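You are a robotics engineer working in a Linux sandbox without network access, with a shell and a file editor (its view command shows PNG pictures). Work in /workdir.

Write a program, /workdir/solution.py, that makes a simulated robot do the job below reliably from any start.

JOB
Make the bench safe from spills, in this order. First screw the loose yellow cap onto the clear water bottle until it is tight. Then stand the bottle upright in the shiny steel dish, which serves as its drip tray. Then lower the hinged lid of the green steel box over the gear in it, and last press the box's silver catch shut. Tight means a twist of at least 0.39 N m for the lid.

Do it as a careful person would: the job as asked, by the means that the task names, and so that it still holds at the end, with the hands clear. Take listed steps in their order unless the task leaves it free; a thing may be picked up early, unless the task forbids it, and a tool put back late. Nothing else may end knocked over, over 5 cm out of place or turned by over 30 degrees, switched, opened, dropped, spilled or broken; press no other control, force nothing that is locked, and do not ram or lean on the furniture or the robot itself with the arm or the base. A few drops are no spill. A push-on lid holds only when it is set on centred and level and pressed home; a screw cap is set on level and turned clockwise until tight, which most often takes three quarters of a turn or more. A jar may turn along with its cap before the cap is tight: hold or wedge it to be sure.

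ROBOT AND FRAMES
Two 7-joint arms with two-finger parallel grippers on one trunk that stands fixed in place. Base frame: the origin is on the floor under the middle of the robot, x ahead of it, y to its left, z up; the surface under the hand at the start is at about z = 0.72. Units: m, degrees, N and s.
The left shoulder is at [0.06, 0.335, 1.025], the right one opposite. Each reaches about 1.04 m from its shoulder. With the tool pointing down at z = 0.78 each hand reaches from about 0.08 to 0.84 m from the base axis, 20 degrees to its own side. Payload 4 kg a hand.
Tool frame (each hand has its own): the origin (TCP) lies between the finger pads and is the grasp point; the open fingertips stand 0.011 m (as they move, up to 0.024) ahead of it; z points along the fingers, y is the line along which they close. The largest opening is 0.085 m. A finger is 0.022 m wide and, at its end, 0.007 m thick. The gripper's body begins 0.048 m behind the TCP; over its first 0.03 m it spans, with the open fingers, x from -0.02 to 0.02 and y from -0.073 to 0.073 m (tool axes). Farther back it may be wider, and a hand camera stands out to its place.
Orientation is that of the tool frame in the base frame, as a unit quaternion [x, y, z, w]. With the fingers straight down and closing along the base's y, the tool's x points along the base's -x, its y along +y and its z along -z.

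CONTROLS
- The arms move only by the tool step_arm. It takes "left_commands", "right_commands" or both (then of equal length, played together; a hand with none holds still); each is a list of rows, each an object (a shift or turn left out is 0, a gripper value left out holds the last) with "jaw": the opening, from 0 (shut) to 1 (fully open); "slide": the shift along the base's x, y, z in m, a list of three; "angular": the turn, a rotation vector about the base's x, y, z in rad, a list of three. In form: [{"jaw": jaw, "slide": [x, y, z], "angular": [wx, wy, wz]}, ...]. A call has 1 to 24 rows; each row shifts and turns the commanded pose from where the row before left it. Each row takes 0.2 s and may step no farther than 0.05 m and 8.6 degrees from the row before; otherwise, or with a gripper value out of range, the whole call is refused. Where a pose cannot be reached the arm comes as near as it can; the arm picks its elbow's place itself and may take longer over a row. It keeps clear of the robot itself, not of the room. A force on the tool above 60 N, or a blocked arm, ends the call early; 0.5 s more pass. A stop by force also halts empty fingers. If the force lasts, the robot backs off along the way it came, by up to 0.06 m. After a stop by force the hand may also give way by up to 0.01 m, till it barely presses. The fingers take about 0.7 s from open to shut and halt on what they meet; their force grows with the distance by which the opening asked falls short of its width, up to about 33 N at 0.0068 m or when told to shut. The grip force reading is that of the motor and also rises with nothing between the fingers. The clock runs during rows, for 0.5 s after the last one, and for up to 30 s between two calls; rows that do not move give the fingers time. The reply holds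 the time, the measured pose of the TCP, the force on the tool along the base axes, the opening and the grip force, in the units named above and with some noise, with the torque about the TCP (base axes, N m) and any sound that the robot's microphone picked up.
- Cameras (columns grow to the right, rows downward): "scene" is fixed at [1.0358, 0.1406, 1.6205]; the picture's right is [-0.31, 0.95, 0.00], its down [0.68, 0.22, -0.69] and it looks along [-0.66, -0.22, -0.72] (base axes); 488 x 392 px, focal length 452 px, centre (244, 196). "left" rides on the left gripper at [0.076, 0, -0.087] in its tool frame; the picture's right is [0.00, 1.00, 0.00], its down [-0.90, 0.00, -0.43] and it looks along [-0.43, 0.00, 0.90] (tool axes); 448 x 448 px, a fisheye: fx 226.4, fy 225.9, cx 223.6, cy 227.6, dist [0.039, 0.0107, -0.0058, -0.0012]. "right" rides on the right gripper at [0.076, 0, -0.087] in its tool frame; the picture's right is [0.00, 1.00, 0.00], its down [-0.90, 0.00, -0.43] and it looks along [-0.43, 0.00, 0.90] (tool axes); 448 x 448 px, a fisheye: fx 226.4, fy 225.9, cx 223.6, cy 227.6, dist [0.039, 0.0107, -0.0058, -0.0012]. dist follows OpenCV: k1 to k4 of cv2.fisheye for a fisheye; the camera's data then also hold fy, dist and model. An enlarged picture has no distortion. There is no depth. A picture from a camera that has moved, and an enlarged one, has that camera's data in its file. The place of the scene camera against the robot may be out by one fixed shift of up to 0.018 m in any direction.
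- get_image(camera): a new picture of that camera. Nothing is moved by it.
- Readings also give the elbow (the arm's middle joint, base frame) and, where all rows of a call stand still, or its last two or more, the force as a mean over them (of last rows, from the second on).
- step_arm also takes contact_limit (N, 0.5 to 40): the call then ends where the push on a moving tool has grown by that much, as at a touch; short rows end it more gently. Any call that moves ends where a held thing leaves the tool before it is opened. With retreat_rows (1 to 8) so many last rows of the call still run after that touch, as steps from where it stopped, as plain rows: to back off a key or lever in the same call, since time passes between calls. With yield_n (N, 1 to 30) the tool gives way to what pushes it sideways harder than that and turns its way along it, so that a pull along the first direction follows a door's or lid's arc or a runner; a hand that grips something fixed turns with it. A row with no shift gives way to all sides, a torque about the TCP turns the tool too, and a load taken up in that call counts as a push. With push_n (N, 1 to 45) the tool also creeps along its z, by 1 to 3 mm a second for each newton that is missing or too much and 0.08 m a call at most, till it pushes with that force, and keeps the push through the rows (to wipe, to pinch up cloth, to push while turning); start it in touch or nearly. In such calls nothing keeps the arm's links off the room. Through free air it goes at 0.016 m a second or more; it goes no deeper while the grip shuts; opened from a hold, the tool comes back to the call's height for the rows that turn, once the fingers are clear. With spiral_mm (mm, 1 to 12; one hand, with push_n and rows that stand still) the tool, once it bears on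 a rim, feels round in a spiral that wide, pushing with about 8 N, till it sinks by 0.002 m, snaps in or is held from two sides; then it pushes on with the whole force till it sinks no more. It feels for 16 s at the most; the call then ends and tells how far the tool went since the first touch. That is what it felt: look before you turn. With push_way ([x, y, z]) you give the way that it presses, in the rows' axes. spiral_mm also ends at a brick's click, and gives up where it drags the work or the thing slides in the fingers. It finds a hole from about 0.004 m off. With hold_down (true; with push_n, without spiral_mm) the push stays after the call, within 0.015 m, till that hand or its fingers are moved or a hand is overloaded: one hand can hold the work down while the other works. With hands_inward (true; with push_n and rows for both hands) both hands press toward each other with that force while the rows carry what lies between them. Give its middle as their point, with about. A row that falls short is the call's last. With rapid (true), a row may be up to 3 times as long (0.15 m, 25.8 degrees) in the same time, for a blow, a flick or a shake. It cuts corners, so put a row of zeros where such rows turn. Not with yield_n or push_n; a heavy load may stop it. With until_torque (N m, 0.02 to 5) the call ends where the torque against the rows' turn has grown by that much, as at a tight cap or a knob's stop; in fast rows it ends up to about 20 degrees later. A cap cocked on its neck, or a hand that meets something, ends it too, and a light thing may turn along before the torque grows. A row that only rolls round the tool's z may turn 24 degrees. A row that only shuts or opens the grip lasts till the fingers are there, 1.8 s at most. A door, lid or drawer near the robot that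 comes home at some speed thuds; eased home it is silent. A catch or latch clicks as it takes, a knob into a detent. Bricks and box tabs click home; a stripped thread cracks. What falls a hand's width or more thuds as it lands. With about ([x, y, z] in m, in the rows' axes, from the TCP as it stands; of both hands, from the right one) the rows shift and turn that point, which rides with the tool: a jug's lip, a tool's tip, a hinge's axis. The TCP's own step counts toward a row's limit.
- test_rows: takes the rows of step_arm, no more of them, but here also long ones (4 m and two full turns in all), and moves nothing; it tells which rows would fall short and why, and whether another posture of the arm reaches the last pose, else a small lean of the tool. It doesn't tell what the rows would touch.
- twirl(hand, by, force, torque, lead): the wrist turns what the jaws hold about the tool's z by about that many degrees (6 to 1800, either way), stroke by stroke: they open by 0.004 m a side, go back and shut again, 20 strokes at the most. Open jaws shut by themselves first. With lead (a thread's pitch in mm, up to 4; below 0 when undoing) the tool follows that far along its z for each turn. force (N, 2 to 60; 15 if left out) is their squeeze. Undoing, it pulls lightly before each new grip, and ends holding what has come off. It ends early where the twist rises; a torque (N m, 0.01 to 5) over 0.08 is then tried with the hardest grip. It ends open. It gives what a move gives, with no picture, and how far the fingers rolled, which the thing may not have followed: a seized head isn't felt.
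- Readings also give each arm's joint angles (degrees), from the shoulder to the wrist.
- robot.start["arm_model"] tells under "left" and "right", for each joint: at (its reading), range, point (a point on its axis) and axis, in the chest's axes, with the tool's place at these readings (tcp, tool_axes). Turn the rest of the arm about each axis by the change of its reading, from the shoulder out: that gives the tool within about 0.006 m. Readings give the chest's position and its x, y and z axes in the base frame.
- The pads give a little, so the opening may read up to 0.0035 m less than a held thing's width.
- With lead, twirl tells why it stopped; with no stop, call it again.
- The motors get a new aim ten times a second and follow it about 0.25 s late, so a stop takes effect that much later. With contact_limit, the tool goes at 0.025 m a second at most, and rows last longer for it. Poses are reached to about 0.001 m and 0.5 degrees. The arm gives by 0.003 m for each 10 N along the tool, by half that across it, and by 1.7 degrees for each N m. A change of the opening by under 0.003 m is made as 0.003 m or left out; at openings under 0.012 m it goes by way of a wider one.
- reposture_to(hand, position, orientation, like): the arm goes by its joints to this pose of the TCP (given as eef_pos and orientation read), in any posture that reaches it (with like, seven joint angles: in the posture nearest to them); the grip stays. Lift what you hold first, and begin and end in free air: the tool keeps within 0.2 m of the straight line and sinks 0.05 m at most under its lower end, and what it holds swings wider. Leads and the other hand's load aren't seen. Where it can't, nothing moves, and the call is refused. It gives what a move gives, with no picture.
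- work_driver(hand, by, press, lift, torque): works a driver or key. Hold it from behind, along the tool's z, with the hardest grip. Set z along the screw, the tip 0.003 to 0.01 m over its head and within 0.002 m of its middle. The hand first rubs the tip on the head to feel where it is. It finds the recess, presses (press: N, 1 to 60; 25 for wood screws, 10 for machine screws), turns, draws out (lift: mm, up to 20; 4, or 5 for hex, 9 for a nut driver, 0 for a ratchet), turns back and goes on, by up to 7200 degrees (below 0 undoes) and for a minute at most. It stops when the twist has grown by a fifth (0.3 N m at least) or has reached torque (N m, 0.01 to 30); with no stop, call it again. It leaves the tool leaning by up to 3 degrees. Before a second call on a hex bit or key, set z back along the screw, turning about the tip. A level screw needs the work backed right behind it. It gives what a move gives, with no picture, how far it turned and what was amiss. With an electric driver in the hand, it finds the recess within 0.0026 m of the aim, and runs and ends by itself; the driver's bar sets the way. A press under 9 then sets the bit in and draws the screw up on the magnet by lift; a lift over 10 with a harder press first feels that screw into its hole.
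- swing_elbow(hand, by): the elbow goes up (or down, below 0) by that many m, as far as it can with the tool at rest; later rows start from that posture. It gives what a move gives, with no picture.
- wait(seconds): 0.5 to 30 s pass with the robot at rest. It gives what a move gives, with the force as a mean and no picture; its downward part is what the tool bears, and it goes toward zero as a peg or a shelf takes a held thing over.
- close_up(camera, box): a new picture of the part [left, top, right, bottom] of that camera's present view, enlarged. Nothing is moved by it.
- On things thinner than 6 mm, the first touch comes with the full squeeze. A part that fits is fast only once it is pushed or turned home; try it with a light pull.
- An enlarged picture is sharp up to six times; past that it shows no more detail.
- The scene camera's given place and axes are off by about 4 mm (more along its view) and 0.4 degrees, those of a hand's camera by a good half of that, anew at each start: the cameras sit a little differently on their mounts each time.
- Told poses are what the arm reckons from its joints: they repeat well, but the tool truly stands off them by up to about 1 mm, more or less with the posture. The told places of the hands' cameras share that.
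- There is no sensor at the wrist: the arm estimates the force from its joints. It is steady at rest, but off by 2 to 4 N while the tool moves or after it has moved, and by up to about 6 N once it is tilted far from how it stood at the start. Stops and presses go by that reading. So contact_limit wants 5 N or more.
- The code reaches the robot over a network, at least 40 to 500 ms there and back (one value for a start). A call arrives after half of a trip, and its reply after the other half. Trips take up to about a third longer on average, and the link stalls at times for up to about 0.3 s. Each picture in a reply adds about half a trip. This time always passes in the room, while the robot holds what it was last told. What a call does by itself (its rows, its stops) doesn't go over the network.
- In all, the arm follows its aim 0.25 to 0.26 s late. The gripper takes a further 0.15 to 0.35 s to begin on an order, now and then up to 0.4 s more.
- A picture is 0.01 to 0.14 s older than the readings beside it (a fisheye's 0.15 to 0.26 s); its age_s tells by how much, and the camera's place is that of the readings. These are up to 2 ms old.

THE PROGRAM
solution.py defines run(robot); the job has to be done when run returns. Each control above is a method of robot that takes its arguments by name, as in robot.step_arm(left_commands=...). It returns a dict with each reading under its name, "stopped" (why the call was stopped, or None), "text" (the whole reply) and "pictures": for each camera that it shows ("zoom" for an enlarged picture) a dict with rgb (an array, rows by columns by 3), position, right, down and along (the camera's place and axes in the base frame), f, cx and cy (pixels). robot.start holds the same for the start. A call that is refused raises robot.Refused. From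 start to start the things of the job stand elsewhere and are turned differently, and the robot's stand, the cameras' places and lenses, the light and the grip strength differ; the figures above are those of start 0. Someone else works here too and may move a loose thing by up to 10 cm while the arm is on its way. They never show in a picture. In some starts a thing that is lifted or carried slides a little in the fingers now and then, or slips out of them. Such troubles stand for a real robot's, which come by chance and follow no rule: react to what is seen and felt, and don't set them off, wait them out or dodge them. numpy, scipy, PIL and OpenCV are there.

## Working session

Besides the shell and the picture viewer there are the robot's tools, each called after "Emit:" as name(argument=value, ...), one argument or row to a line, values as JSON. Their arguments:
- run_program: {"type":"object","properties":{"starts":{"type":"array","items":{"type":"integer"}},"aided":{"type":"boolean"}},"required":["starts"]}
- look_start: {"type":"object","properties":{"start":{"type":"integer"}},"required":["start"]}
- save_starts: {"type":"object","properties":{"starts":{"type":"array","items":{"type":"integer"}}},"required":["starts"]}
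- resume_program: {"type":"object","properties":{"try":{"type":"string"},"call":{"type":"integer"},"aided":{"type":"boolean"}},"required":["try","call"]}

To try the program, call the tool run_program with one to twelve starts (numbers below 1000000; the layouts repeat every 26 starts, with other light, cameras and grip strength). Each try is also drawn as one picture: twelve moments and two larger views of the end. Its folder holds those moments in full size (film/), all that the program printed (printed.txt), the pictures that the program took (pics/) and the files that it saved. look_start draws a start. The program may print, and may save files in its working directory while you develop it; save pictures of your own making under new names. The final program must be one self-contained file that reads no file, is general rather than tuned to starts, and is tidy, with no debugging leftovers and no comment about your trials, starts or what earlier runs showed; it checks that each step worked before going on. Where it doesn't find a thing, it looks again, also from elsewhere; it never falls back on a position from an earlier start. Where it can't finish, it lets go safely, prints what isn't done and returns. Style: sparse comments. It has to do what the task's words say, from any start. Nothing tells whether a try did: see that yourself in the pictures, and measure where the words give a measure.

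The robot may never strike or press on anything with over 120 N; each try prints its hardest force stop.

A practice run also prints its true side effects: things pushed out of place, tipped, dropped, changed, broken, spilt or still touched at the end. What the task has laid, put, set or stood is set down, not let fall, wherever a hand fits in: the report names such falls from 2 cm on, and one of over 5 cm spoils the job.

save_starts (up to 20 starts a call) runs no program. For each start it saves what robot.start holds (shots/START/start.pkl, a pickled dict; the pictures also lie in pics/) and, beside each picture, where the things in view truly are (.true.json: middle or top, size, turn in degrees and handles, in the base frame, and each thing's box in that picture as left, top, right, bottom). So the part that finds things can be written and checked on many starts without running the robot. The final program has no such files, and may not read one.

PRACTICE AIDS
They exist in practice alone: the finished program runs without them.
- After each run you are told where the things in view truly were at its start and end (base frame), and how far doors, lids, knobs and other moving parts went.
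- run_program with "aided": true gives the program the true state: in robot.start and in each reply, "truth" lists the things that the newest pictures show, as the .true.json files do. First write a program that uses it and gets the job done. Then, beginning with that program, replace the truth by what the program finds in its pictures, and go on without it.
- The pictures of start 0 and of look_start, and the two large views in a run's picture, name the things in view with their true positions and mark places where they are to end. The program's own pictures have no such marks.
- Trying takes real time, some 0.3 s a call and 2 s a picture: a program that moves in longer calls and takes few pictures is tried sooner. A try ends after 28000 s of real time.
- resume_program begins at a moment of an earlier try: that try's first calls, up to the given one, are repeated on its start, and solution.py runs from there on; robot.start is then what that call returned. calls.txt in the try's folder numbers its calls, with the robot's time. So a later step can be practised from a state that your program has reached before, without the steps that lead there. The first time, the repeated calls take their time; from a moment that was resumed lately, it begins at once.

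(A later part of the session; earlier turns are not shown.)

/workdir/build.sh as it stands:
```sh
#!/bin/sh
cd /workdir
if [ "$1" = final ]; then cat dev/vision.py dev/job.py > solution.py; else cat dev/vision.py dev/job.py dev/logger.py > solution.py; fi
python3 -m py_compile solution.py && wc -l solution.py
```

View /workdir/dev/o.png

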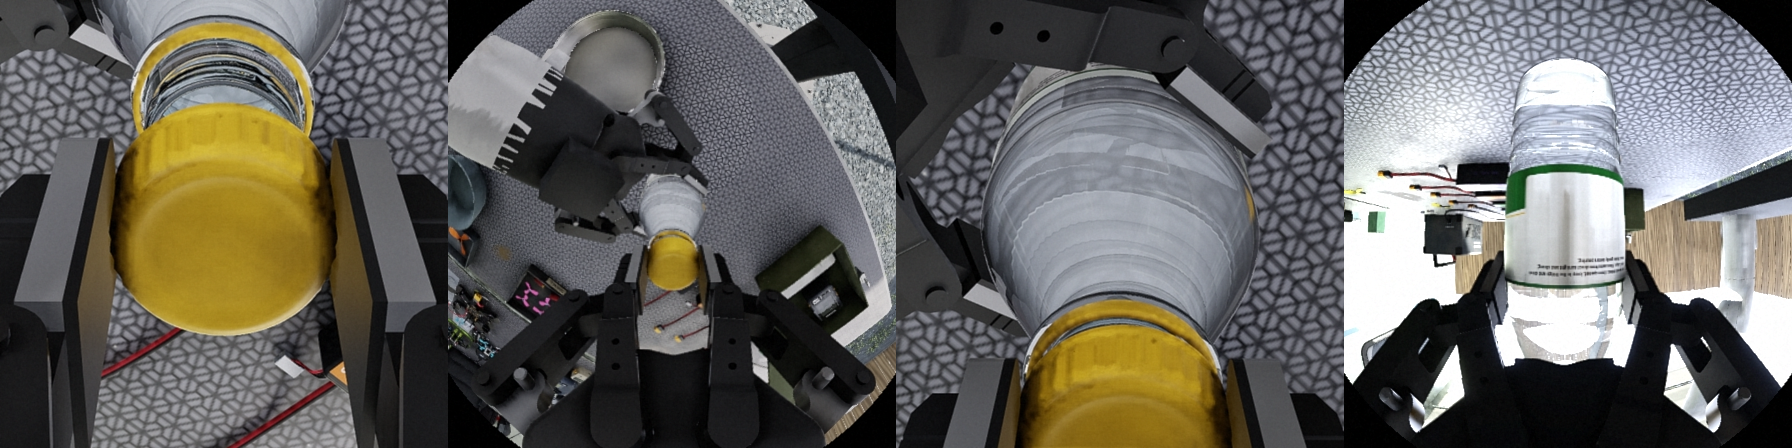

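```bash
cd /workdir; grep -H "^Trying to" runs/0[3-4]*/printed.txt | sed 's/printed.txt//' | cut -c1-170; echo; sed -n 1,60p dev/logger.py
```

```text
runs/030_start123/:Trying to stand the bottle in the dish: the right hand was stopped in row 9 (right hand): the held thing left the tool; the commanded pose is now the m
runs/030_start123/:Trying to stand the bottle in the dish: cannot find the bottle or the cap
runs/030_start123/:Trying to stand the bottle in the dish: cannot find the bottle
runs/030_start123/:Trying to stand the bottle in the dish: cannot find the bottle
runs/030_start123/:Trying to stand the bottle in the dish: cannot find the bottle
runs/030_start123/:Trying to stand the bottle in the dish: cannot find the bottle or the cap
runs/030_start123/:Trying to stand the bottle in the dish: cannot find the bottle or the cap
runs/030_start123/:Trying to stand the bottle in the dish: cannot find the bottle or the cap
runs/030_start123/:Trying to stand the bottle in the dish: cannot find the bottle
runs/030_start123/:Trying to stand the bottle in the dish: cannot find the bottle or the cap
runs/030_start123/:Trying to stand the bottle in the dish: cannot find the bottle
runs/030_start123/:Trying to stand the bottle in the dish: cannot find the bottle
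runs/030_start145/:Trying to screw the cap on: the left hand was stopped in row 11 (left hand): the held thing left the tool; the commanded pose is now the measured one
runs/030_start145/:Trying to screw the cap on: the left hand cannot reach [ 0.282 -0.18   1.   ]
runs/030_start145/:Trying to screw the cap on: the left hand cannot reach [ 0.282 -0.183  0.781]
runs/030_start145/:Trying to screw the cap on: the left hand cannot reach [ 0.281 -0.182  0.781]
runs/030_start145/:Trying to screw the cap on: the left hand cannot reach [ 0.282 -0.183  0.781]
runs/030_start145/:Trying to screw the cap on: the left hand cannot reach [ 0.282 -0.183  0.781]
runs/030_start145/:Trying to screw the cap on: the left hand cannot reach [ 0.281 -0.181  0.781]
runs/030_start145/:Trying to screw the cap on: the left hand cannot reach [ 0.284 -0.178  1.   ]
runs/030_start145/:Trying to screw the cap on: the left hand cannot reach [ 0.283 -0.179  0.781]
runs/030_start145/:Trying to screw the cap on: the left hand cannot reach [ 0.283 -0.179  0.781]
runs/030_start145/:Trying to screw the cap on: the fingers missed the cap
runs/030_start145/:Trying to screw the cap on: the left hand cannot reach [ 0.284 -0.178  1.   ]
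runs/038_start145/:Trying to screw the cap on: the left hand cannot reach [ 0.426 -0.161  1.   ]
runs/038_start145/:Trying to screw the cap on: the left hand was stopped in row 3 (left hand): the held thing left the tool; the commanded pose is now the measured one
runs/039_start103/:Trying to screw the cap on: the left hand was stopped in row 10 (left hand): the held thing left the tool; the commanded pose is now the measured one
runs/039_start105/:Trying to screw the cap on: it found no way there; nothing moved
runs/039_start145/:Trying to screw the cap on: the left hand was stopped in row 5 (left hand): the held thing left the tool; the commanded pose is now the measured one
runs/039_start145/:Trying to screw the cap on: the left hand was stopped in row 10 (left hand): the held thing left the tool; the commanded pose is now the measured one
runs/042_start103/:Trying to screw the cap on: the bottle is no longer where it stood
runs/042_start103/:Trying to screw the cap on: the bottle is no longer where it stood
runs/042_start103/:Trying to screw the cap on: the cap is no longer where it lay
runs/042_start103/:Trying to screw the cap on: the cap met no neck
runs/042_start103/:Trying to lower the box's lid: the box is no longer where it stood
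runs/042_start114/:Trying to screw the cap on: the bottle is no longer where it stood
runs/042_start114/:Trying to screw the cap on: the bottle is no longer where it stood
runs/042_start114/:Trying to screw the cap on: the cap is no longer where it lay
runs/042_start114/:Trying to lower the box's lid: the box is no longer where it stood
runs/042_start114/:Trying to lower the box's lid: the fingers met the lid's edge
runs/042_start136/:Trying to screw the cap on: the bottle is no longer where it stood
runs/042_start136/:Trying to screw the cap on: the bottle is no longer where it stood
runs/042_start136/:Trying to screw the cap on: the cap is no longer where it lay
runs/042_start136/:Trying to stand the bottle in the dish: cannot see the dish under the bottle
runs/042_start136/:Trying to lower the box's lid: the box is no longer where it stood
runs/042_start151/:Trying to screw the cap on: the bottle is no longer where it stood
runs/042_start151/:Trying to screw the cap on: the bottle is no longer where it stood
runs/042_start151/:Trying to screw the cap on: the cap is no longer where it lay
runs/042_start151/:Trying to lower the box's lid: the box is no longer where it stood
runs/043_start160/:Trying to screw the cap on: cannot find the bottle
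runs/043_start160/:Trying to screw the cap on: cannot find the bottle
runs/043_start160/:Trying to screw the cap on: cannot find the bottle
runs/043_start160/:Trying to screw the cap on: cannot find the bottle
runs/043_start160/:Trying to screw the cap on: cannot find the bottle
runs/043_start160/:Trying to screw the cap on: cannot find the bottle
runs/043_start160/:Trying to screw the cap on: cannot find the bottle
runs/043_start160/:Trying to screw the cap on: cannot find the bottle
runs/043_start160/:Trying to screw the cap on: cannot find the bottle
runs/043_start160/:Trying to screw the cap on: cannot find the bottle
runs/043_start160/:Trying to screw the cap on: cannot find the bottle
runs/043_start160/:Trying to screw the cap on: cannot find the bottle
runs/044_start164/:Trying to screw the cap on: it found no way there; nothing moved
runs/045_start160/:Trying to screw the cap on: cannot find the bottle
runs/045_start160/:Trying to screw the cap on: cannot find the bottle
runs/045_start160/:Trying to screw the cap on: cannot find the bottle
runs/045_start160/:Trying to screw the cap on: cannot find the bottle
runs/045_start160/:Trying to screw the cap on: cannot find the bottle
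runs/045_start160/:Trying to screw the cap on: cannot find the bottle
runs/045_start160/:Trying to screw the cap on: cannot find the bottle
runs/045_start160/:Trying to screw the cap on: cannot find the bottle
runs/045_start160/:Trying to screw the cap on: cannot find the bottle
runs/045_start160/:Trying to screw the cap on: cannot find the bottle
runs/045_start160/:Trying to screw the cap on: cannot find the bottle
runs/045_start160/:Trying to screw the cap on: cannot find the bottle
runs/046_start184/:Trying to screw the cap on: the cap met no neck



import pickle, sys, traceback
_run, _fit, _LOG, _F = run, fit, [], open('dev.txt','w')
def _say(*a): print(*a,file=_F,flush=True)
_Q=[]
def _where():
    f=sys._getframe(); names=[]
    while f:
        if type(f.f_locals.get('self')).__name__=='Job': names.append(f.f_code.co_name)
        f=f.f_back
    return '/'.join(names[::-1][1:] or names)
def fit(pics,feature,outline,start,sigma,reaches,**k):
    p,q=_fit(pics,feature,outline,start,sigma,reaches,**k)
    global _Q; _Q=(_Q+[q])[-3:]
    if feature is not label: _say('FIT',_where(),len(_LOG)-1,feature.__name__,np.round(p[:3],4),'d',np.round((p[:3]-start[:3])*1000,1),'rot',np.round(np.degrees((Rot.from_rotvec(start[3:]).inv()*Rot.from_rotvec(p[3:])).as_rotvec()),1),'q %.2f'%q)
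    return p,q
_bih=Job.bottle_in_hand
def _bottle_in_hand(self,**k):
    try: f,a=_bih(self,**k)
    except Setback: _say('SEAT 99/0/0/%.2f'%max(_Q),len(_LOG)-1); raise
    up=self.right.rot*tool(0,HOLD_PITCH).inv(); r=np.degrees((up.inv()*a).as_rotvec())
    _say('SEAT %.0f/%.0f/%.0f/%.2f'%((a.inv().apply(self.right.pos-f)[2]-GRIP_Z)*1000,r[1],r[0],max(_Q)),len(_LOG)-1,np.round(f,4),'tilt %.1f'%np.degrees(np.arccos(a.apply(UP)[2])))
    return f,a
Job.bottle_in_hand=_bottle_in_hand
class _Proxy:
    def __init__(s,r): s.r=r; s.start=r.start; s.Refused=r.Refused; s.last=r.start; s.T={}; s.shown={}; s.n=0; s.tr(r.start)
    def tr(s,o):
        T={t['name']:t for t in o.get('truth') or []}; s.T.update(T)
        for n,t in T.items():
            if n in('water bottle','lid','steel parts dish','green steel battery box','battery box lid','battery box catch'):
                v=np.r_[np.array(t['centre'])*1000,t.get('tilt',t.get('now'))]
                if n not in s.shown or np.abs(v-s.shown[n]).max()>1.2: s.shown[n]=v; _say('TRUE',n,v.round(1).tolist())
        return list(T)
    def __getattr__(s,name):
        def f(**k):
            s.n+=1
            try: o=getattr(s.r,name)(**k)
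            except s.Refused as e: _say('REFUSED',s.n,name,e); raise
            if name=='test_rows': _say('TEST',s.n,_where(),o['text'][:120])
            elif 'left_eef_pos' in o:
                s.last=o; h=k.get('hand') or ('left' if 'left_commands' in k else 'right')
                ex=[l for l in o['text'].split('\n') if not l.startswith(('t:','left_','right_','chest','truth')) and 'joints allow' not in l]
                _say('CALL',s.n,_where(),name,h,'t',o['t'],o[h+'_eef_pos'],'w',o[h+'_width'],'F',o[h+'_ft_force'],'j',np.round(o[h+'_joint angles']).astype(int).tolist(),('EXTRA %s'%ex) if ex else '')
            else:
                fresh=s.tr(o); c=k['camera']
                _LOG.append(dict(tag=_where()+('_zoom' if name=='close_up' else ''),cam=c,pic=o['pictures']['zoom' if name=='close_up' else c],truth=dict(s.T),fresh=fresh,pose=(s.last[c+'_eef_pos'],s.last[c+'_orientation']) if c!='scene' else None,t=s.last['t'],call=s.n))
            return o
        return f
def run(robot):
    import builtins
    globals()['print']=lambda *a,**k:(builtins.print(*a,**k),None if k else builtins.print('PRINT',*a,file=_F,flush=True))
    try: _run(_Proxy(robot))
    finally: pickle.dump(_LOG,open('log.pkl','wb'))
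```

```bash
cd /workdir; ls -ldt --time-style=full-iso runs/*start160 runs/044* runs/046_start173; for d in runs/*start160; do echo == $d; md5sum $d/solution.py; tail -2 $d/printed.txt; wc -l $d/calls.txt; head -3 $d/calls.txt; ls $d; done; md5sum dev/solution_v3*.py; diff runs/045_start160/solution.py solution.py | head -60
```

```text
drwxr-xr-x 4 agent agent 4096 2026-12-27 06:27:23.843566922 +0000 runs/046_start173
drwxr-xr-x 4 agent agent 4096 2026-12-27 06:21:42.363550597 +0000 runs/045_start160
drwxr-xr-x 4 agent agent 4096 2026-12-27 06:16:43.807536324 +0000 runs/044_start172
drwxr-xr-x 4 agent agent 4096 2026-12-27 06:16:38.383536065 +0000 runs/044_start169
drwxr-xr-x 4 agent agent 4096 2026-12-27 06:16:31.491535736 +0000 runs/044_start165
drwxr-xr-x 4 agent agent 4096 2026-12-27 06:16:28.947535614 +0000 runs/044_start170
drwxr-xr-x 4 agent agent 4096 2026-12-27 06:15:52.735533883 +0000 runs/044_start166
drwxr-xr-x 4 agent agent 4096 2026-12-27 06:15:42.831533409 +0000 runs/044_start167
drwxr-xr-x 4 agent agent 4096 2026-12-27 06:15:36.183533091 +0000 runs/044_start168
drwxr-xr-x 4 agent agent 4096 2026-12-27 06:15:33.223532950 +0000 runs/044_start164
drwxr-xr-x 4 agent agent 4096 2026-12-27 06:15:28.303532715 +0000 runs/044_start135
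drwxr-xr-x 4 agent agent 4096 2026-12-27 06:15:05.263531613 +0000 runs/044_start160
drwxr-xr-x 4 agent agent 4096 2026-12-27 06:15:05.263531613 +0000 runs/044_start160
drwxr-xr-x 4 agent agent 4096 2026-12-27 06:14:43.623530579 +0000 runs/044_start171
drwxr-xr-x 4 agent agent 4096 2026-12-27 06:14:18.087529358 +0000 runs/044_start145
drwxr-xr-x 4 agent agent 4096 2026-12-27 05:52:52.383467893 +0000 runs/043_start160
== runs/043_start160
63e2b185a0976684af297b1910fbad9e  runs/043_start160/solution.py
Trying to screw the cap on: cannot find the bottle
Not done: screw the cap on; stand the bottle in the dish; lower the box's lid; press the catch shut
287 runs/043_start160/calls.txt
1 4.9 s reposture_to
2 7.9 s reposture_to
3 8.7 s step_arm
calls.txt
film
film.png
pics
printed.txt
solution.py
== runs/044_start160
2892c334e2fa66a9d2c0a8f5bebe7791  runs/044_start160/solution.py
Done: the bottle is capped and in its dish, the box is shut and latched.
170 runs/044_start160/calls.txt
1 4.9 s reposture_to
2 7.9 s reposture_to
3 8.8 s step_arm
calls.txt
dev.txt
film
film.png
log.pkl
pics
printed.txt
solution.py
== runs/045_start160
288cc9da1d17ce7ec7d6493922a35117  runs/045_start160/solution.py
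Trying to screw the cap on: cannot find the bottle
Not done: screw the cap on; stand the bottle in the dish; lower the box's lid; press the catch shut
252 runs/045_start160/calls.txt
1 4.9 s reposture_to
2 7.9 s reposture_to
3 8.8 s step_arm
calls.txt
dev.txt
film
film.png
log.pkl
pics
printed.txt
solution.py
63e2b185a0976684af297b1910fbad9e  dev/solution_v30.py
b59db409c723092a1db395885b08c715  dev/solution_v31.py
1126c1126
<         for end, play in ((93, 2), (97, 2.5), (102, 5)):
---
>         for end, play in ((95, 2), (98, 2.5), (102, 5)):
1209,1265d1208
< 
< 
< Job.search_bottle = lambda self, hand, pic: None
< 
< 
< import pickle, sys, traceback
< _run, _fit, _LOG, _F = run, fit, [], open('dev.txt','w')
< def _say(*a): print(*a,file=_F,flush=True)
< _Q=[]
< def _where():
<     f=sys._getframe(); names=[]
<     while f:
<         if type(f.f_locals.get('self')).__name__=='Job': names.append(f.f_code.co_name)
<         f=f.f_back
<     return '/'.join(names[::-1][1:] or names)
< def fit(pics,feature,outline,start,sigma,reaches,**k):
<     p,q=_fit(pics,feature,outline,start,sigma,reaches,**k)
<     global _Q; _Q=(_Q+[q])[-3:]
<     if feature is not label: _say('FIT',_where(),len(_LOG)-1,feature.__name__,np.round(p[:3],4),'d',np.round((p[:3]-start[:3])*1000,1),'rot',np.round(np.degrees((Rot.from_rotvec(start[3:]).inv()*Rot.from_rotvec(p[3:])).as_rotvec()),1),'q %.2f'%q)
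<     return p,q
< _bih=Job.bottle_in_hand
< def _bottle_in_hand(self,**k):
<     try: f,a=_bih(self,**k)
<     except Setback: _say('SEAT 99/0/0/%.2f'%max(_Q),len(_LOG)-1); raise
<     up=self.right.rot*tool(0,HOLD_PITCH).inv(); r=np.degrees((up.inv()*a).as_rotvec())
<     _say('SEAT %.0f/%.0f/%.0f/%.2f'%((a.inv().apply(self.right.pos-f)[2]-GRIP_Z)*1000,r[1],r[0],max(_Q)),len(_LOG)-1,np.round(f,4),'tilt %.1f'%np.degrees(np.arccos(a.apply(UP)[2])))
<     return f,a
< Job.bottle_in_hand=_bottle_in_hand
< class _Proxy:
<     def __init__(s,r): s.r=r; s.start=r.start; s.Refused=r.Refused; s.last=r.start; s.T={}; s.shown={}; s.n=0; s.tr(r.start)
<     def tr(s,o):
<         T={t['name']:t for t in o.get('truth') or []}; s.T.update(T)
<         for n,t in T.items():
<             if n in('water bottle','lid','steel parts dish','green steel battery box','battery box lid','battery box catch'):
<                 v=np.r_[np.array(t['centre'])*1000,t.get('tilt',t.get('now'))]
<                 if n not in s.shown or np.abs(v-s.shown[n]).max()>1.2: s.shown[n]=v; _say('TRUE',n,v.round(1).tolist())
<         return list(T)
<     def __getattr__(s,name):
<         def f(**k):
<             s.n+=1
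<             try: o=getattr(s.r,name)(**k)
<             except s.Refused as e: _say('REFUSED',s.n,name,e); raise
<             if name=='test_rows': _say('TEST',s.n,_where(),o['text'][:120])
<             elif 'left_eef_pos' in o:
<                 s.last=o; h=k.get('hand') or ('left' if 'left_commands' in k else 'right')
<                 ex=[l for l in o['text'].split('\n') if not l.startswith(('t:','left_','right_','chest','truth')) and 'joints allow' not in l]
<                 _say('CALL',s.n,_where(),name,h,'t',o['t'],o[h+'_eef_pos'],'w',o[h+'_width'],'F',o[h+'_ft_force'],'j',np.round(o[h+'_joint angles']).astype(int).tolist(),('EXTRA %s'%ex) if ex else '')
<             else:
<                 fresh=s.tr(o); c=k['camera']
<                 _LOG.append(dict(tag=_where()+('_zoom' if name=='close_up' else ''),cam=c,pic=o['pictures']['zoom' if name=='close_up' else c],truth=dict(s.T),fresh=fresh,pose=(s.last[c+'_eef_pos'],s.last[c+'_orientation']) if c!='scene' else None,t=s.last['t'],call=s.n))
<             return o
<         return f
< def run(robot):
<     import builtins
<     globals()['print']=lambda *a,**k:(builtins.print(*a,**k),None if k else builtins.print('PRINT',*a,file=_F,flush=True))
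```

```bash
cd /workdir; grep -h -E "^CALL [0-9]+ seat_cap step_arm.*EXTRA" runs/04[0-4]*/dev.txt runs/039*/dev.txt 2>/dev/null | sed -E 's/ j \[[^]]*\]//' | cut -c1-230 | head -60; echo; grep -h -E "^CALL [0-9]+ pick_cap step_arm.*EXTRA" runs/04[0-4]*/dev.txt | sed -E 's/ j \[[^]]*\]//' | cut -c1-200 | head -30
```

```text
CALL 288 seat_cap step_arm left t 443.4 [0.4199, -0.1765, 0.9511] w 0.0312 F [0.1, -1.9, 1.9] EXTRA ["stopped in row 9 (left hand): the force on the tool changed by as much as was asked; the commanded pose now lies on the row's li
CALL 194 seat_cap step_arm left t 260.9 [0.4597, -0.1484, 0.95] w 0.0315 F [0.2, -1.0, 1.5] EXTRA ["stopped in row 9 (left hand): the force on the tool changed by as much as was asked; the commanded pose now lies on the row's line
CALL 198 seat_cap step_arm left t 318.8 [0.4808, -0.1208, 0.9505] w 0.0311 F [0.2, -1.0, 1.8] EXTRA ["stopped in row 9 (left hand): the force on the tool changed by as much as was asked; the commanded pose now lies on the row's li
CALL 195 seat_cap step_arm left t 253.7 [0.5505, -0.0599, 0.9509] w 0.0317 F [-0.3, 0.1, -0.6] EXTRA ["stopped in row 9 (left hand): the force on the tool changed by as much as was asked; the commanded pose now lies on the row's l
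CALL 95 seat_cap step_arm left t 135.5 [0.3981, -0.1908, 0.9503] w 0.0316 F [1.5, -0.2, 3.7] EXTRA ["stopped in row 9 (left hand): the force on the tool changed by as much as was asked; the commanded pose now lies on the row's lin
CALL 72 seat_cap step_arm left t 103.1 [0.4258, -0.1614, 0.9498] w 0.0312 F [-0.6, -0.7, 0.8] EXTRA ["stopped in row 9 (left hand): the force on the tool changed by as much as was asked; the commanded pose now lies on the row's li
CALL 92 seat_cap step_arm left t 104.3 [0.3979, -0.0769, 0.9505] w 0.0314 F [2.8, 0.1, 1.6] EXTRA ["stopped in row 8 (left hand): the force on the tool changed by as much as was asked; the commanded pose now lies on the row's line
CALL 120 seat_cap step_arm left t 114.7 [0.4071, -0.1188, 0.9513] w 0.0312 F [0.2, 2.3, -0.1] EXTRA ["stopped in row 9 (left hand): the force on the tool changed by as much as was asked; the commanded pose now lies on the row's li
CALL 95 seat_cap step_arm left t 153.6 [0.599, 0.0183, 0.9511] w 0.0316 F [-1.6, 1.8, 0.3] EXTRA ["stopped in row 9 (left hand): the force on the tool changed by as much as was asked; the commanded pose now lies on the row's line,
CALL 97 seat_cap step_arm left t 128.2 [0.458, -0.1461, 0.9507] w 0.0311 F [-2.0, 2.5, 1.6] EXTRA ["stopped in row 10 (left hand): the force on the tool changed by as much as was asked; the commanded pose now lies on the row's lin
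CALL 91 seat_cap step_arm left t 128.9 [0.4176, -0.1782, 0.9509] w 0.0312 F [1.2, 0.6, 1.5] EXTRA ["stopped in row 9 (left hand): the force on the tool changed by as much as was asked; the commanded pose now lies on the row's line
CALL 92 seat_cap step_arm left t 91.1 [0.4679, -0.1386, 0.9576] w 0.0316 F [0.3, 1.0, 1.0] EXTRA ["stopped in row 6 (left hand): the force on the tool changed by as much as was asked; the commanded pose now lies on the row's line,
CALL 93 seat_cap step_arm left t 95.5 [0.4699, -0.1385, 0.951] w 0.0316 F [-1.2, 2.2, 0.2] EXTRA ['the left tool went since the first touch: [0.0019, 0.0001, -0.0063]', 'stopped in row 3 (left hand): it sank and bears again, or is
CALL 102 seat_cap step_arm left t 131.2 [0.5291, -0.0796, 0.9512] w 0.0311 F [0.3, -0.5, 3.4] EXTRA ["stopped in row 8 (left hand): the force on the tool changed by as much as was asked; the commanded pose now lies on the row's li
CALL 97 seat_cap step_arm left t 125.8 [0.4792, -0.1322, 0.9508] w 0.0312 F [0.0, -2.1, -0.7] EXTRA ["stopped in row 9 (left hand): the force on the tool changed by as much as was asked; the commanded pose now lies on the row's li
CALL 72 seat_cap step_arm left t 100.0 [0.4287, -0.1615, 0.9471] w 0.0312 F [0.5, -0.5, 0.6] EXTRA ["stopped in row 9 (left hand): the force on the tool changed by as much as was asked; the commanded pose now lies on the row's lin
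CALL 95 seat_cap step_arm left t 144.9 [0.5787, -0.0264, 0.9576] w 0.0312 F [-0.8, -0.2, 0.8] EXTRA ["stopped in row 8 (left hand): the force on the tool changed by as much as was asked; the commanded pose now lies on the row's li
CALL 96 seat_cap step_arm left t 151.6 [0.579, -0.0245, 0.9507] w 0.0312 F [-1.2, -0.2, 0.8] EXTRA ['the left tool went since the first touch: [0.0003, 0.002, -0.0066]', 'stopped in row 3 (left hand): it sank and bears again, or i
CALL 177 seat_cap step_arm left t 244.3 [0.4187, -0.1767, 0.9511] w 0.0317 F [1.8, -1.0, 1.3] EXTRA ["stopped in row 9 (left hand): the force on the tool changed by as much as was asked; the commanded pose now lies on the row's li
CALL 119 seat_cap step_arm left t 146.6 [0.4179, -0.1699, 0.9424] w 0.0308 F [0.8, -0.4, 0.7] EXTRA ["stopped in row 10 (left hand): the force on the tool changed by as much as was asked; the commanded pose now lies on the row's l
CALL 95 seat_cap step_arm left t 102.4 [0.478, -0.1286, 0.9513] w 0.0313 F [0.4, -1.2, 0.5] EXTRA ["stopped in row 9 (left hand): the force on the tool changed by as much as was asked; the commanded pose now lies on the row's line
CALL 95 seat_cap step_arm left t 124.0 [0.5091, -0.1004, 0.9509] w 0.0316 F [-0.5, -0.1, 2.0] EXTRA ["stopped in row 9 (left hand): the force on the tool changed by as much as was asked; the commanded pose now lies on the row's li
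CALL 211 seat_cap step_arm left t 324.3 [0.4288, -0.1607, 0.9499] w 0.0312 F [-1.2, -0.5, 1.1] EXTRA ["stopped in row 9 (left hand): the force on the tool changed by as much as was asked; the commanded pose now lies on the row's l
CALL 73 seat_cap step_arm left t 99.2 [0.4507, -0.1618, 0.9508] w 0.0311 F [1.6, 0.2, 1.6] EXTRA ["stopped in row 9 (left hand): the force on the tool changed by as much as was asked; the commanded pose now lies on the row's line,
CALL 95 seat_cap step_arm left t 117.9 [0.3684, -0.208, 0.9507] w 0.0317 F [-0.2, 1.6, 1.6] EXTRA ["stopped in row 9 (left hand): the force on the tool changed by as much as was asked; the commanded pose now lies on the row's line
CALL 94 seat_cap step_arm left t 107.2 [0.4993, -0.1095, 0.9505] w 0.0317 F [-0.8, -0.9, 0.1] EXTRA ["stopped in row 9 (left hand): the force on the tool changed by as much as was asked; the commanded pose now lies on the row's li
CALL 104 seat_cap step_arm left t 130.2 [0.3789, -0.1017, 0.9508] w 0.0317 F [-0.6, 0.0, 1.3] EXTRA ["stopped in row 9 (left hand): the force on the tool changed by as much as was asked; the commanded pose now lies on the row's li
CALL 97 seat_cap step_arm left t 107.0 [0.55, -0.0595, 0.9572] w 0.0317 F [-0.1, -0.5, -0.4] EXTRA ["stopped in row 6 (left hand): the force on the tool changed by as much as was asked; the commanded pose now lies on the row's lin
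CALL 98 seat_cap step_arm left t 115.2 [0.5509, -0.0577, 0.9506] w 0.0317 F [-1.0, -1.0, -0.3] EXTRA ['the left tool went since the first touch: [0.0009, 0.0021, -0.0066]', 'stopped in row 3 (left hand): it sank and bears again, o
CALL 73 seat_cap step_arm left t 99.3 [0.4496, -0.1625, 0.9511] w 0.0312 F [1.8, -0.2, 1.7] EXTRA ["stopped in row 9 (left hand): the force on the tool changed by as much as was asked; the commanded pose now lies on the row's line
CALL 106 seat_cap step_arm left t 128.2 [0.4199, -0.1774, 0.9486] w 0.0313 F [0.3, -0.8, 1.7] EXTRA ["stopped in row 9 (left hand): the force on the tool changed by as much as was asked; the commanded pose now lies on the row's li

CALL 187 pick_cap step_arm left t 289.9 [0.4689, -0.0498, 0.7402] w 0.0523 F [-0.8, -0.3, 2.3] EXTRA ["stopped in row 16 (left hand): the force on the tool changed by as much as was asked; the command
CALL 272 pick_cap step_arm left t 425.5 [0.4736, -0.0483, 0.7403] w 0.0523 F [0.1, -0.8, 2.1] EXTRA ["stopped in row 16 (left hand): the force on the tool changed by as much as was asked; the commande
CALL 178 pick_cap step_arm left t 245.0 [0.5192, 0.0005, 0.7396] w 0.0524 F [-0.3, 0.2, 1.3] EXTRA ["stopped in row 16 (left hand): the force on the tool changed by as much as was asked; the commanded
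CALL 182 pick_cap step_arm left t 299.7 [0.5202, -0.002, 0.7408] w 0.0525 F [0.2, -0.4, 1.6] EXTRA ["stopped in row 16 (left hand): the force on the tool changed by as much as was asked; the commanded
CALL 179 pick_cap step_arm left t 239.0 [0.4174, 0.0, 0.7405] w 0.0525 F [0.0, -1.0, -0.1] EXTRA ["stopped in row 16 (left hand): the force on the tool changed by as much as was asked; the commanded p
CALL 79 pick_cap step_arm left t 114.0 [0.4194, -0.0505, 0.7404] w 0.0524 F [-0.1, 0.8, 3.6] EXTRA ["stopped in row 15 (left hand): the force on the tool changed by as much as was asked; the commanded
CALL 56 pick_cap step_arm left t 82.6 [0.4184, 0.0475, 0.74] w 0.0524 F [-0.1, -0.3, 2.4] EXTRA ["stopped in row 16 (left hand): the force on the tool changed by as much as was asked; the commanded po
CALL 76 pick_cap step_arm left t 88.9 [0.4205, 0.0492, 0.7404] w 0.0525 F [-0.7, 0.6, 0.2] EXTRA ["stopped in row 16 (left hand): the force on the tool changed by as much as was asked; the commanded p
CALL 104 pick_cap step_arm left t 100.6 [0.4689, 0.0004, 0.7403] w 0.0523 F [2.3, -0.9, 1.9] EXTRA ["stopped in row 16 (left hand): the force on the tool changed by as much as was asked; the commanded
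CALL 79 pick_cap step_arm left t 132.4 [0.4702, 0.0504, 0.7405] w 0.0524 F [-1.6, 1.2, 0.7] EXTRA ["stopped in row 15 (left hand): the force on the tool changed by as much as was asked; the commanded 
CALL 81 pick_cap step_arm left t 108.7 [0.5173, 0.0004, 0.7398] w 0.0524 F [-1.6, 2.0, 2.1] EXTRA ["stopped in row 16 (left hand): the force on the tool changed by as much as was asked; the commanded 
CALL 75 pick_cap step_arm left t 108.8 [0.5183, -0.0006, 0.7406] w 0.0524 F [-0.2, 0.3, -1.5] EXTRA ["stopped in row 16 (left hand): the force on the tool changed by as much as was asked; the commande
CALL 76 pick_cap step_arm left t 76.8 [0.4708, -0.0005, 0.7412] w 0.0524 F [-0.5, 0.9, 1.3] EXTRA ["stopped in row 16 (left hand): the force on the tool changed by as much as was asked; the commanded 
CALL 86 pick_cap step_arm left t 114.8 [0.519, 0.0485, 0.7405] w 0.0525 F [-0.1, -0.7, 2.2] EXTRA ["stopped in row 16 (left hand): the force on the tool changed by as much as was asked; the commanded 
CALL 81 pick_cap step_arm left t 106.7 [0.5181, -0.0006, 0.7404] w 0.0525 F [-1.1, -0.2, 0.9] EXTRA ["stopped in row 16 (left hand): the force on the tool changed by as much as was asked; the commande
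CALL 56 pick_cap step_arm left t 84.0 [0.4177, 0.0477, 0.7407] w 0.0525 F [0.1, -1.4, 0.4] EXTRA ["stopped in row 16 (left hand): the force on the tool changed by as much as was asked; the commanded p
CALL 79 pick_cap step_arm left t 125.0 [0.4187, 0.0492, 0.7405] w 0.0525 F [-0.3, 0.7, 1.4] EXTRA ["stopped in row 15 (left hand): the force on the tool changed by as much as was asked; the commanded 
```

```bash
cd /workdir; grep -n -B8 -A3 "met no neck" runs/042_start103/dev.txt | cut -c1-260
```

```text
177-CALL 196 seat_cap/line_up_cap step_arm left t 301.5 [0.419, -0.1776, 0.9818] w 0.0312 F [-0.1, -1.0, 1.0] j [52, 47, -6, 47, 5, 86, 78] 
178-TRUE lid [419.0, -177.0, 965.0, 1.0]
179-FIT seat_cap/line_up_cap/cap_in_hand 97 yellow [ 0.4188 -0.1771  0.9637] d [-0.2  0.5 -0.1] rot [ 0.  -2.3  0. ] q 0.69
180-CALL 199 seat_cap/line_up_cap step_arm left t 303.5 [0.4197, -0.1772, 0.972] w 0.0312 F [1.4, -1.6, 0.5] j [50, 47, -8, 49, 3, 84, 79] 
181-TRUE lid [420.0, -178.0, 955.0, 2.0]
182-FIT seat_cap/line_up_cap/cap_in_hand 99 yellow [ 0.419  -0.1775  0.9535] d [-0.2  0.3 -0.5] rot [-0.  -1.3  0. ] q 0.76
183-CALL 202 seat_cap/line_up_cap step_arm left t 305.6 [0.42, -0.1776, 0.9616] w 0.0312 F [1.3, -0.4, -0.8] j [50, 48, -8, 50, 3, 82, 79] 
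184-CALL 203 seat_cap step_arm left t 308.1 [0.4199, -0.1777, 0.9468] w 0.0312 F [-0.4, -1.7, 3.2] j [51, 48, -6, 52, 2, 80, 80] 
185:PRINT Trying to screw the cap on: the cap met no neck
186-CALL 204 free_left step_arm left t 309.3 [0.4199, -0.1779, 0.997] w 0.0307 F [2.3, -1.9, -1.1] j [51, 47, -6, 45, 2, 88, 80] 
187-TEST 205 clearest/in_reach every row is in reach
188-CALL 206 free_left step_arm left t 311.9 [0.4686, -0.0497, 1.0006] w 0.0307 F [0.4, -0.4, 1.4] j [36, 37, -13, 63, 8, 81, 117] 
```

```bash
cd /workdir; for f in seat_cap pick_cap shut_catch 'lower_bottle' tip_cap free_left; do echo == $f; grep -h -E "^CALL [0-9]+ ([a-z_]+/)*$f step_arm.*stopped in row" runs/04[0-4]*/dev.txt runs/039*/dev.txt | grep -o "stopped in row [0-9]*" | sort | uniq -c | sort -k5 -n | tr '\n' ';'; echo; done; grep -n "CAP_SEATED - 0.007\|TABLE + 0.012\|on_lid - 0.012" dev/job.py; cmp dev/job.py dev/job_v31.py; cmp dev/vision.py dev/vision_v31.py
```

```text
== seat_cap
      3 stopped in row 3;      2 stopped in row 6;      3 stopped in row 8;     21 stopped in row 9;      2 stopped in row 10;
== pick_cap
      1 stopped in row 5;      2 stopped in row 10;      1 stopped in row 14;      7 stopped in row 15;     22 stopped in row 16;      2 stopped in row 17;
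== shut_catch
      4 stopped in row 8;     20 stopped in row 9;      3 stopped in row 10;      1 stopped in row 11;
== lower_bottle
      5 stopped in row 6;     26 stopped in row 7;     21 stopped in row 8;
== tip_cap

== free_left
      1 stopped in row 20;      1 stopped in row 21;
571:        if not left.feel(at_height(self.cap, TABLE + 0.012), rot) or left.pos[2] > TABLE + 0.026:
606:            if not left.feel(at_height(left.pos, neck[2] + hang + CAP_SEATED - 0.007)):
753:        if not left.feel(on_lid - 0.012 * UP) or abs(left.pos[2] - on_lid[2]) > 0.005:
```

```bash
cd /workdir; sed -i 's/left.feel(at_height(self.cap, TABLE + 0.012), rot)/left.feel(at_height(self.cap, TABLE + 0.007), rot)/; s/hang + CAP_SEATED - 0.007)/hang + CAP_SEATED - 0.012)/; s/left.feel(on_lid - 0.012 \* UP)/left.feel(on_lid - 0.016 * UP)/' dev/job.py; ./build.sh final; diff solution.py dev/solution_v31.py; cp solution.py dev/solution_v32.py; cp dev/job.py dev/job_v32.py; md5sum solution.py
```

```text
1208 solution.py
941c941
<         if not left.feel(at_height(self.cap, TABLE + 0.007), rot) or left.pos[2] > TABLE + 0.026:
---
>         if not left.feel(at_height(self.cap, TABLE + 0.012), rot) or left.pos[2] > TABLE + 0.026:
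976c976
<             if not left.feel(at_height(left.pos, neck[2] + hang + CAP_SEATED - 0.012)):
---
>             if not left.feel(at_height(left.pos, neck[2] + hang + CAP_SEATED - 0.007)):
1123c1123
<         if not left.feel(on_lid - 0.016 * UP) or abs(left.pos[2] - on_lid[2]) > 0.005:
---
>         if not left.feel(on_lid - 0.012 * UP) or abs(left.pos[2] - on_lid[2]) > 0.005:
f6d14af32a12030623a11fd6f1a44cda  solution.py
```

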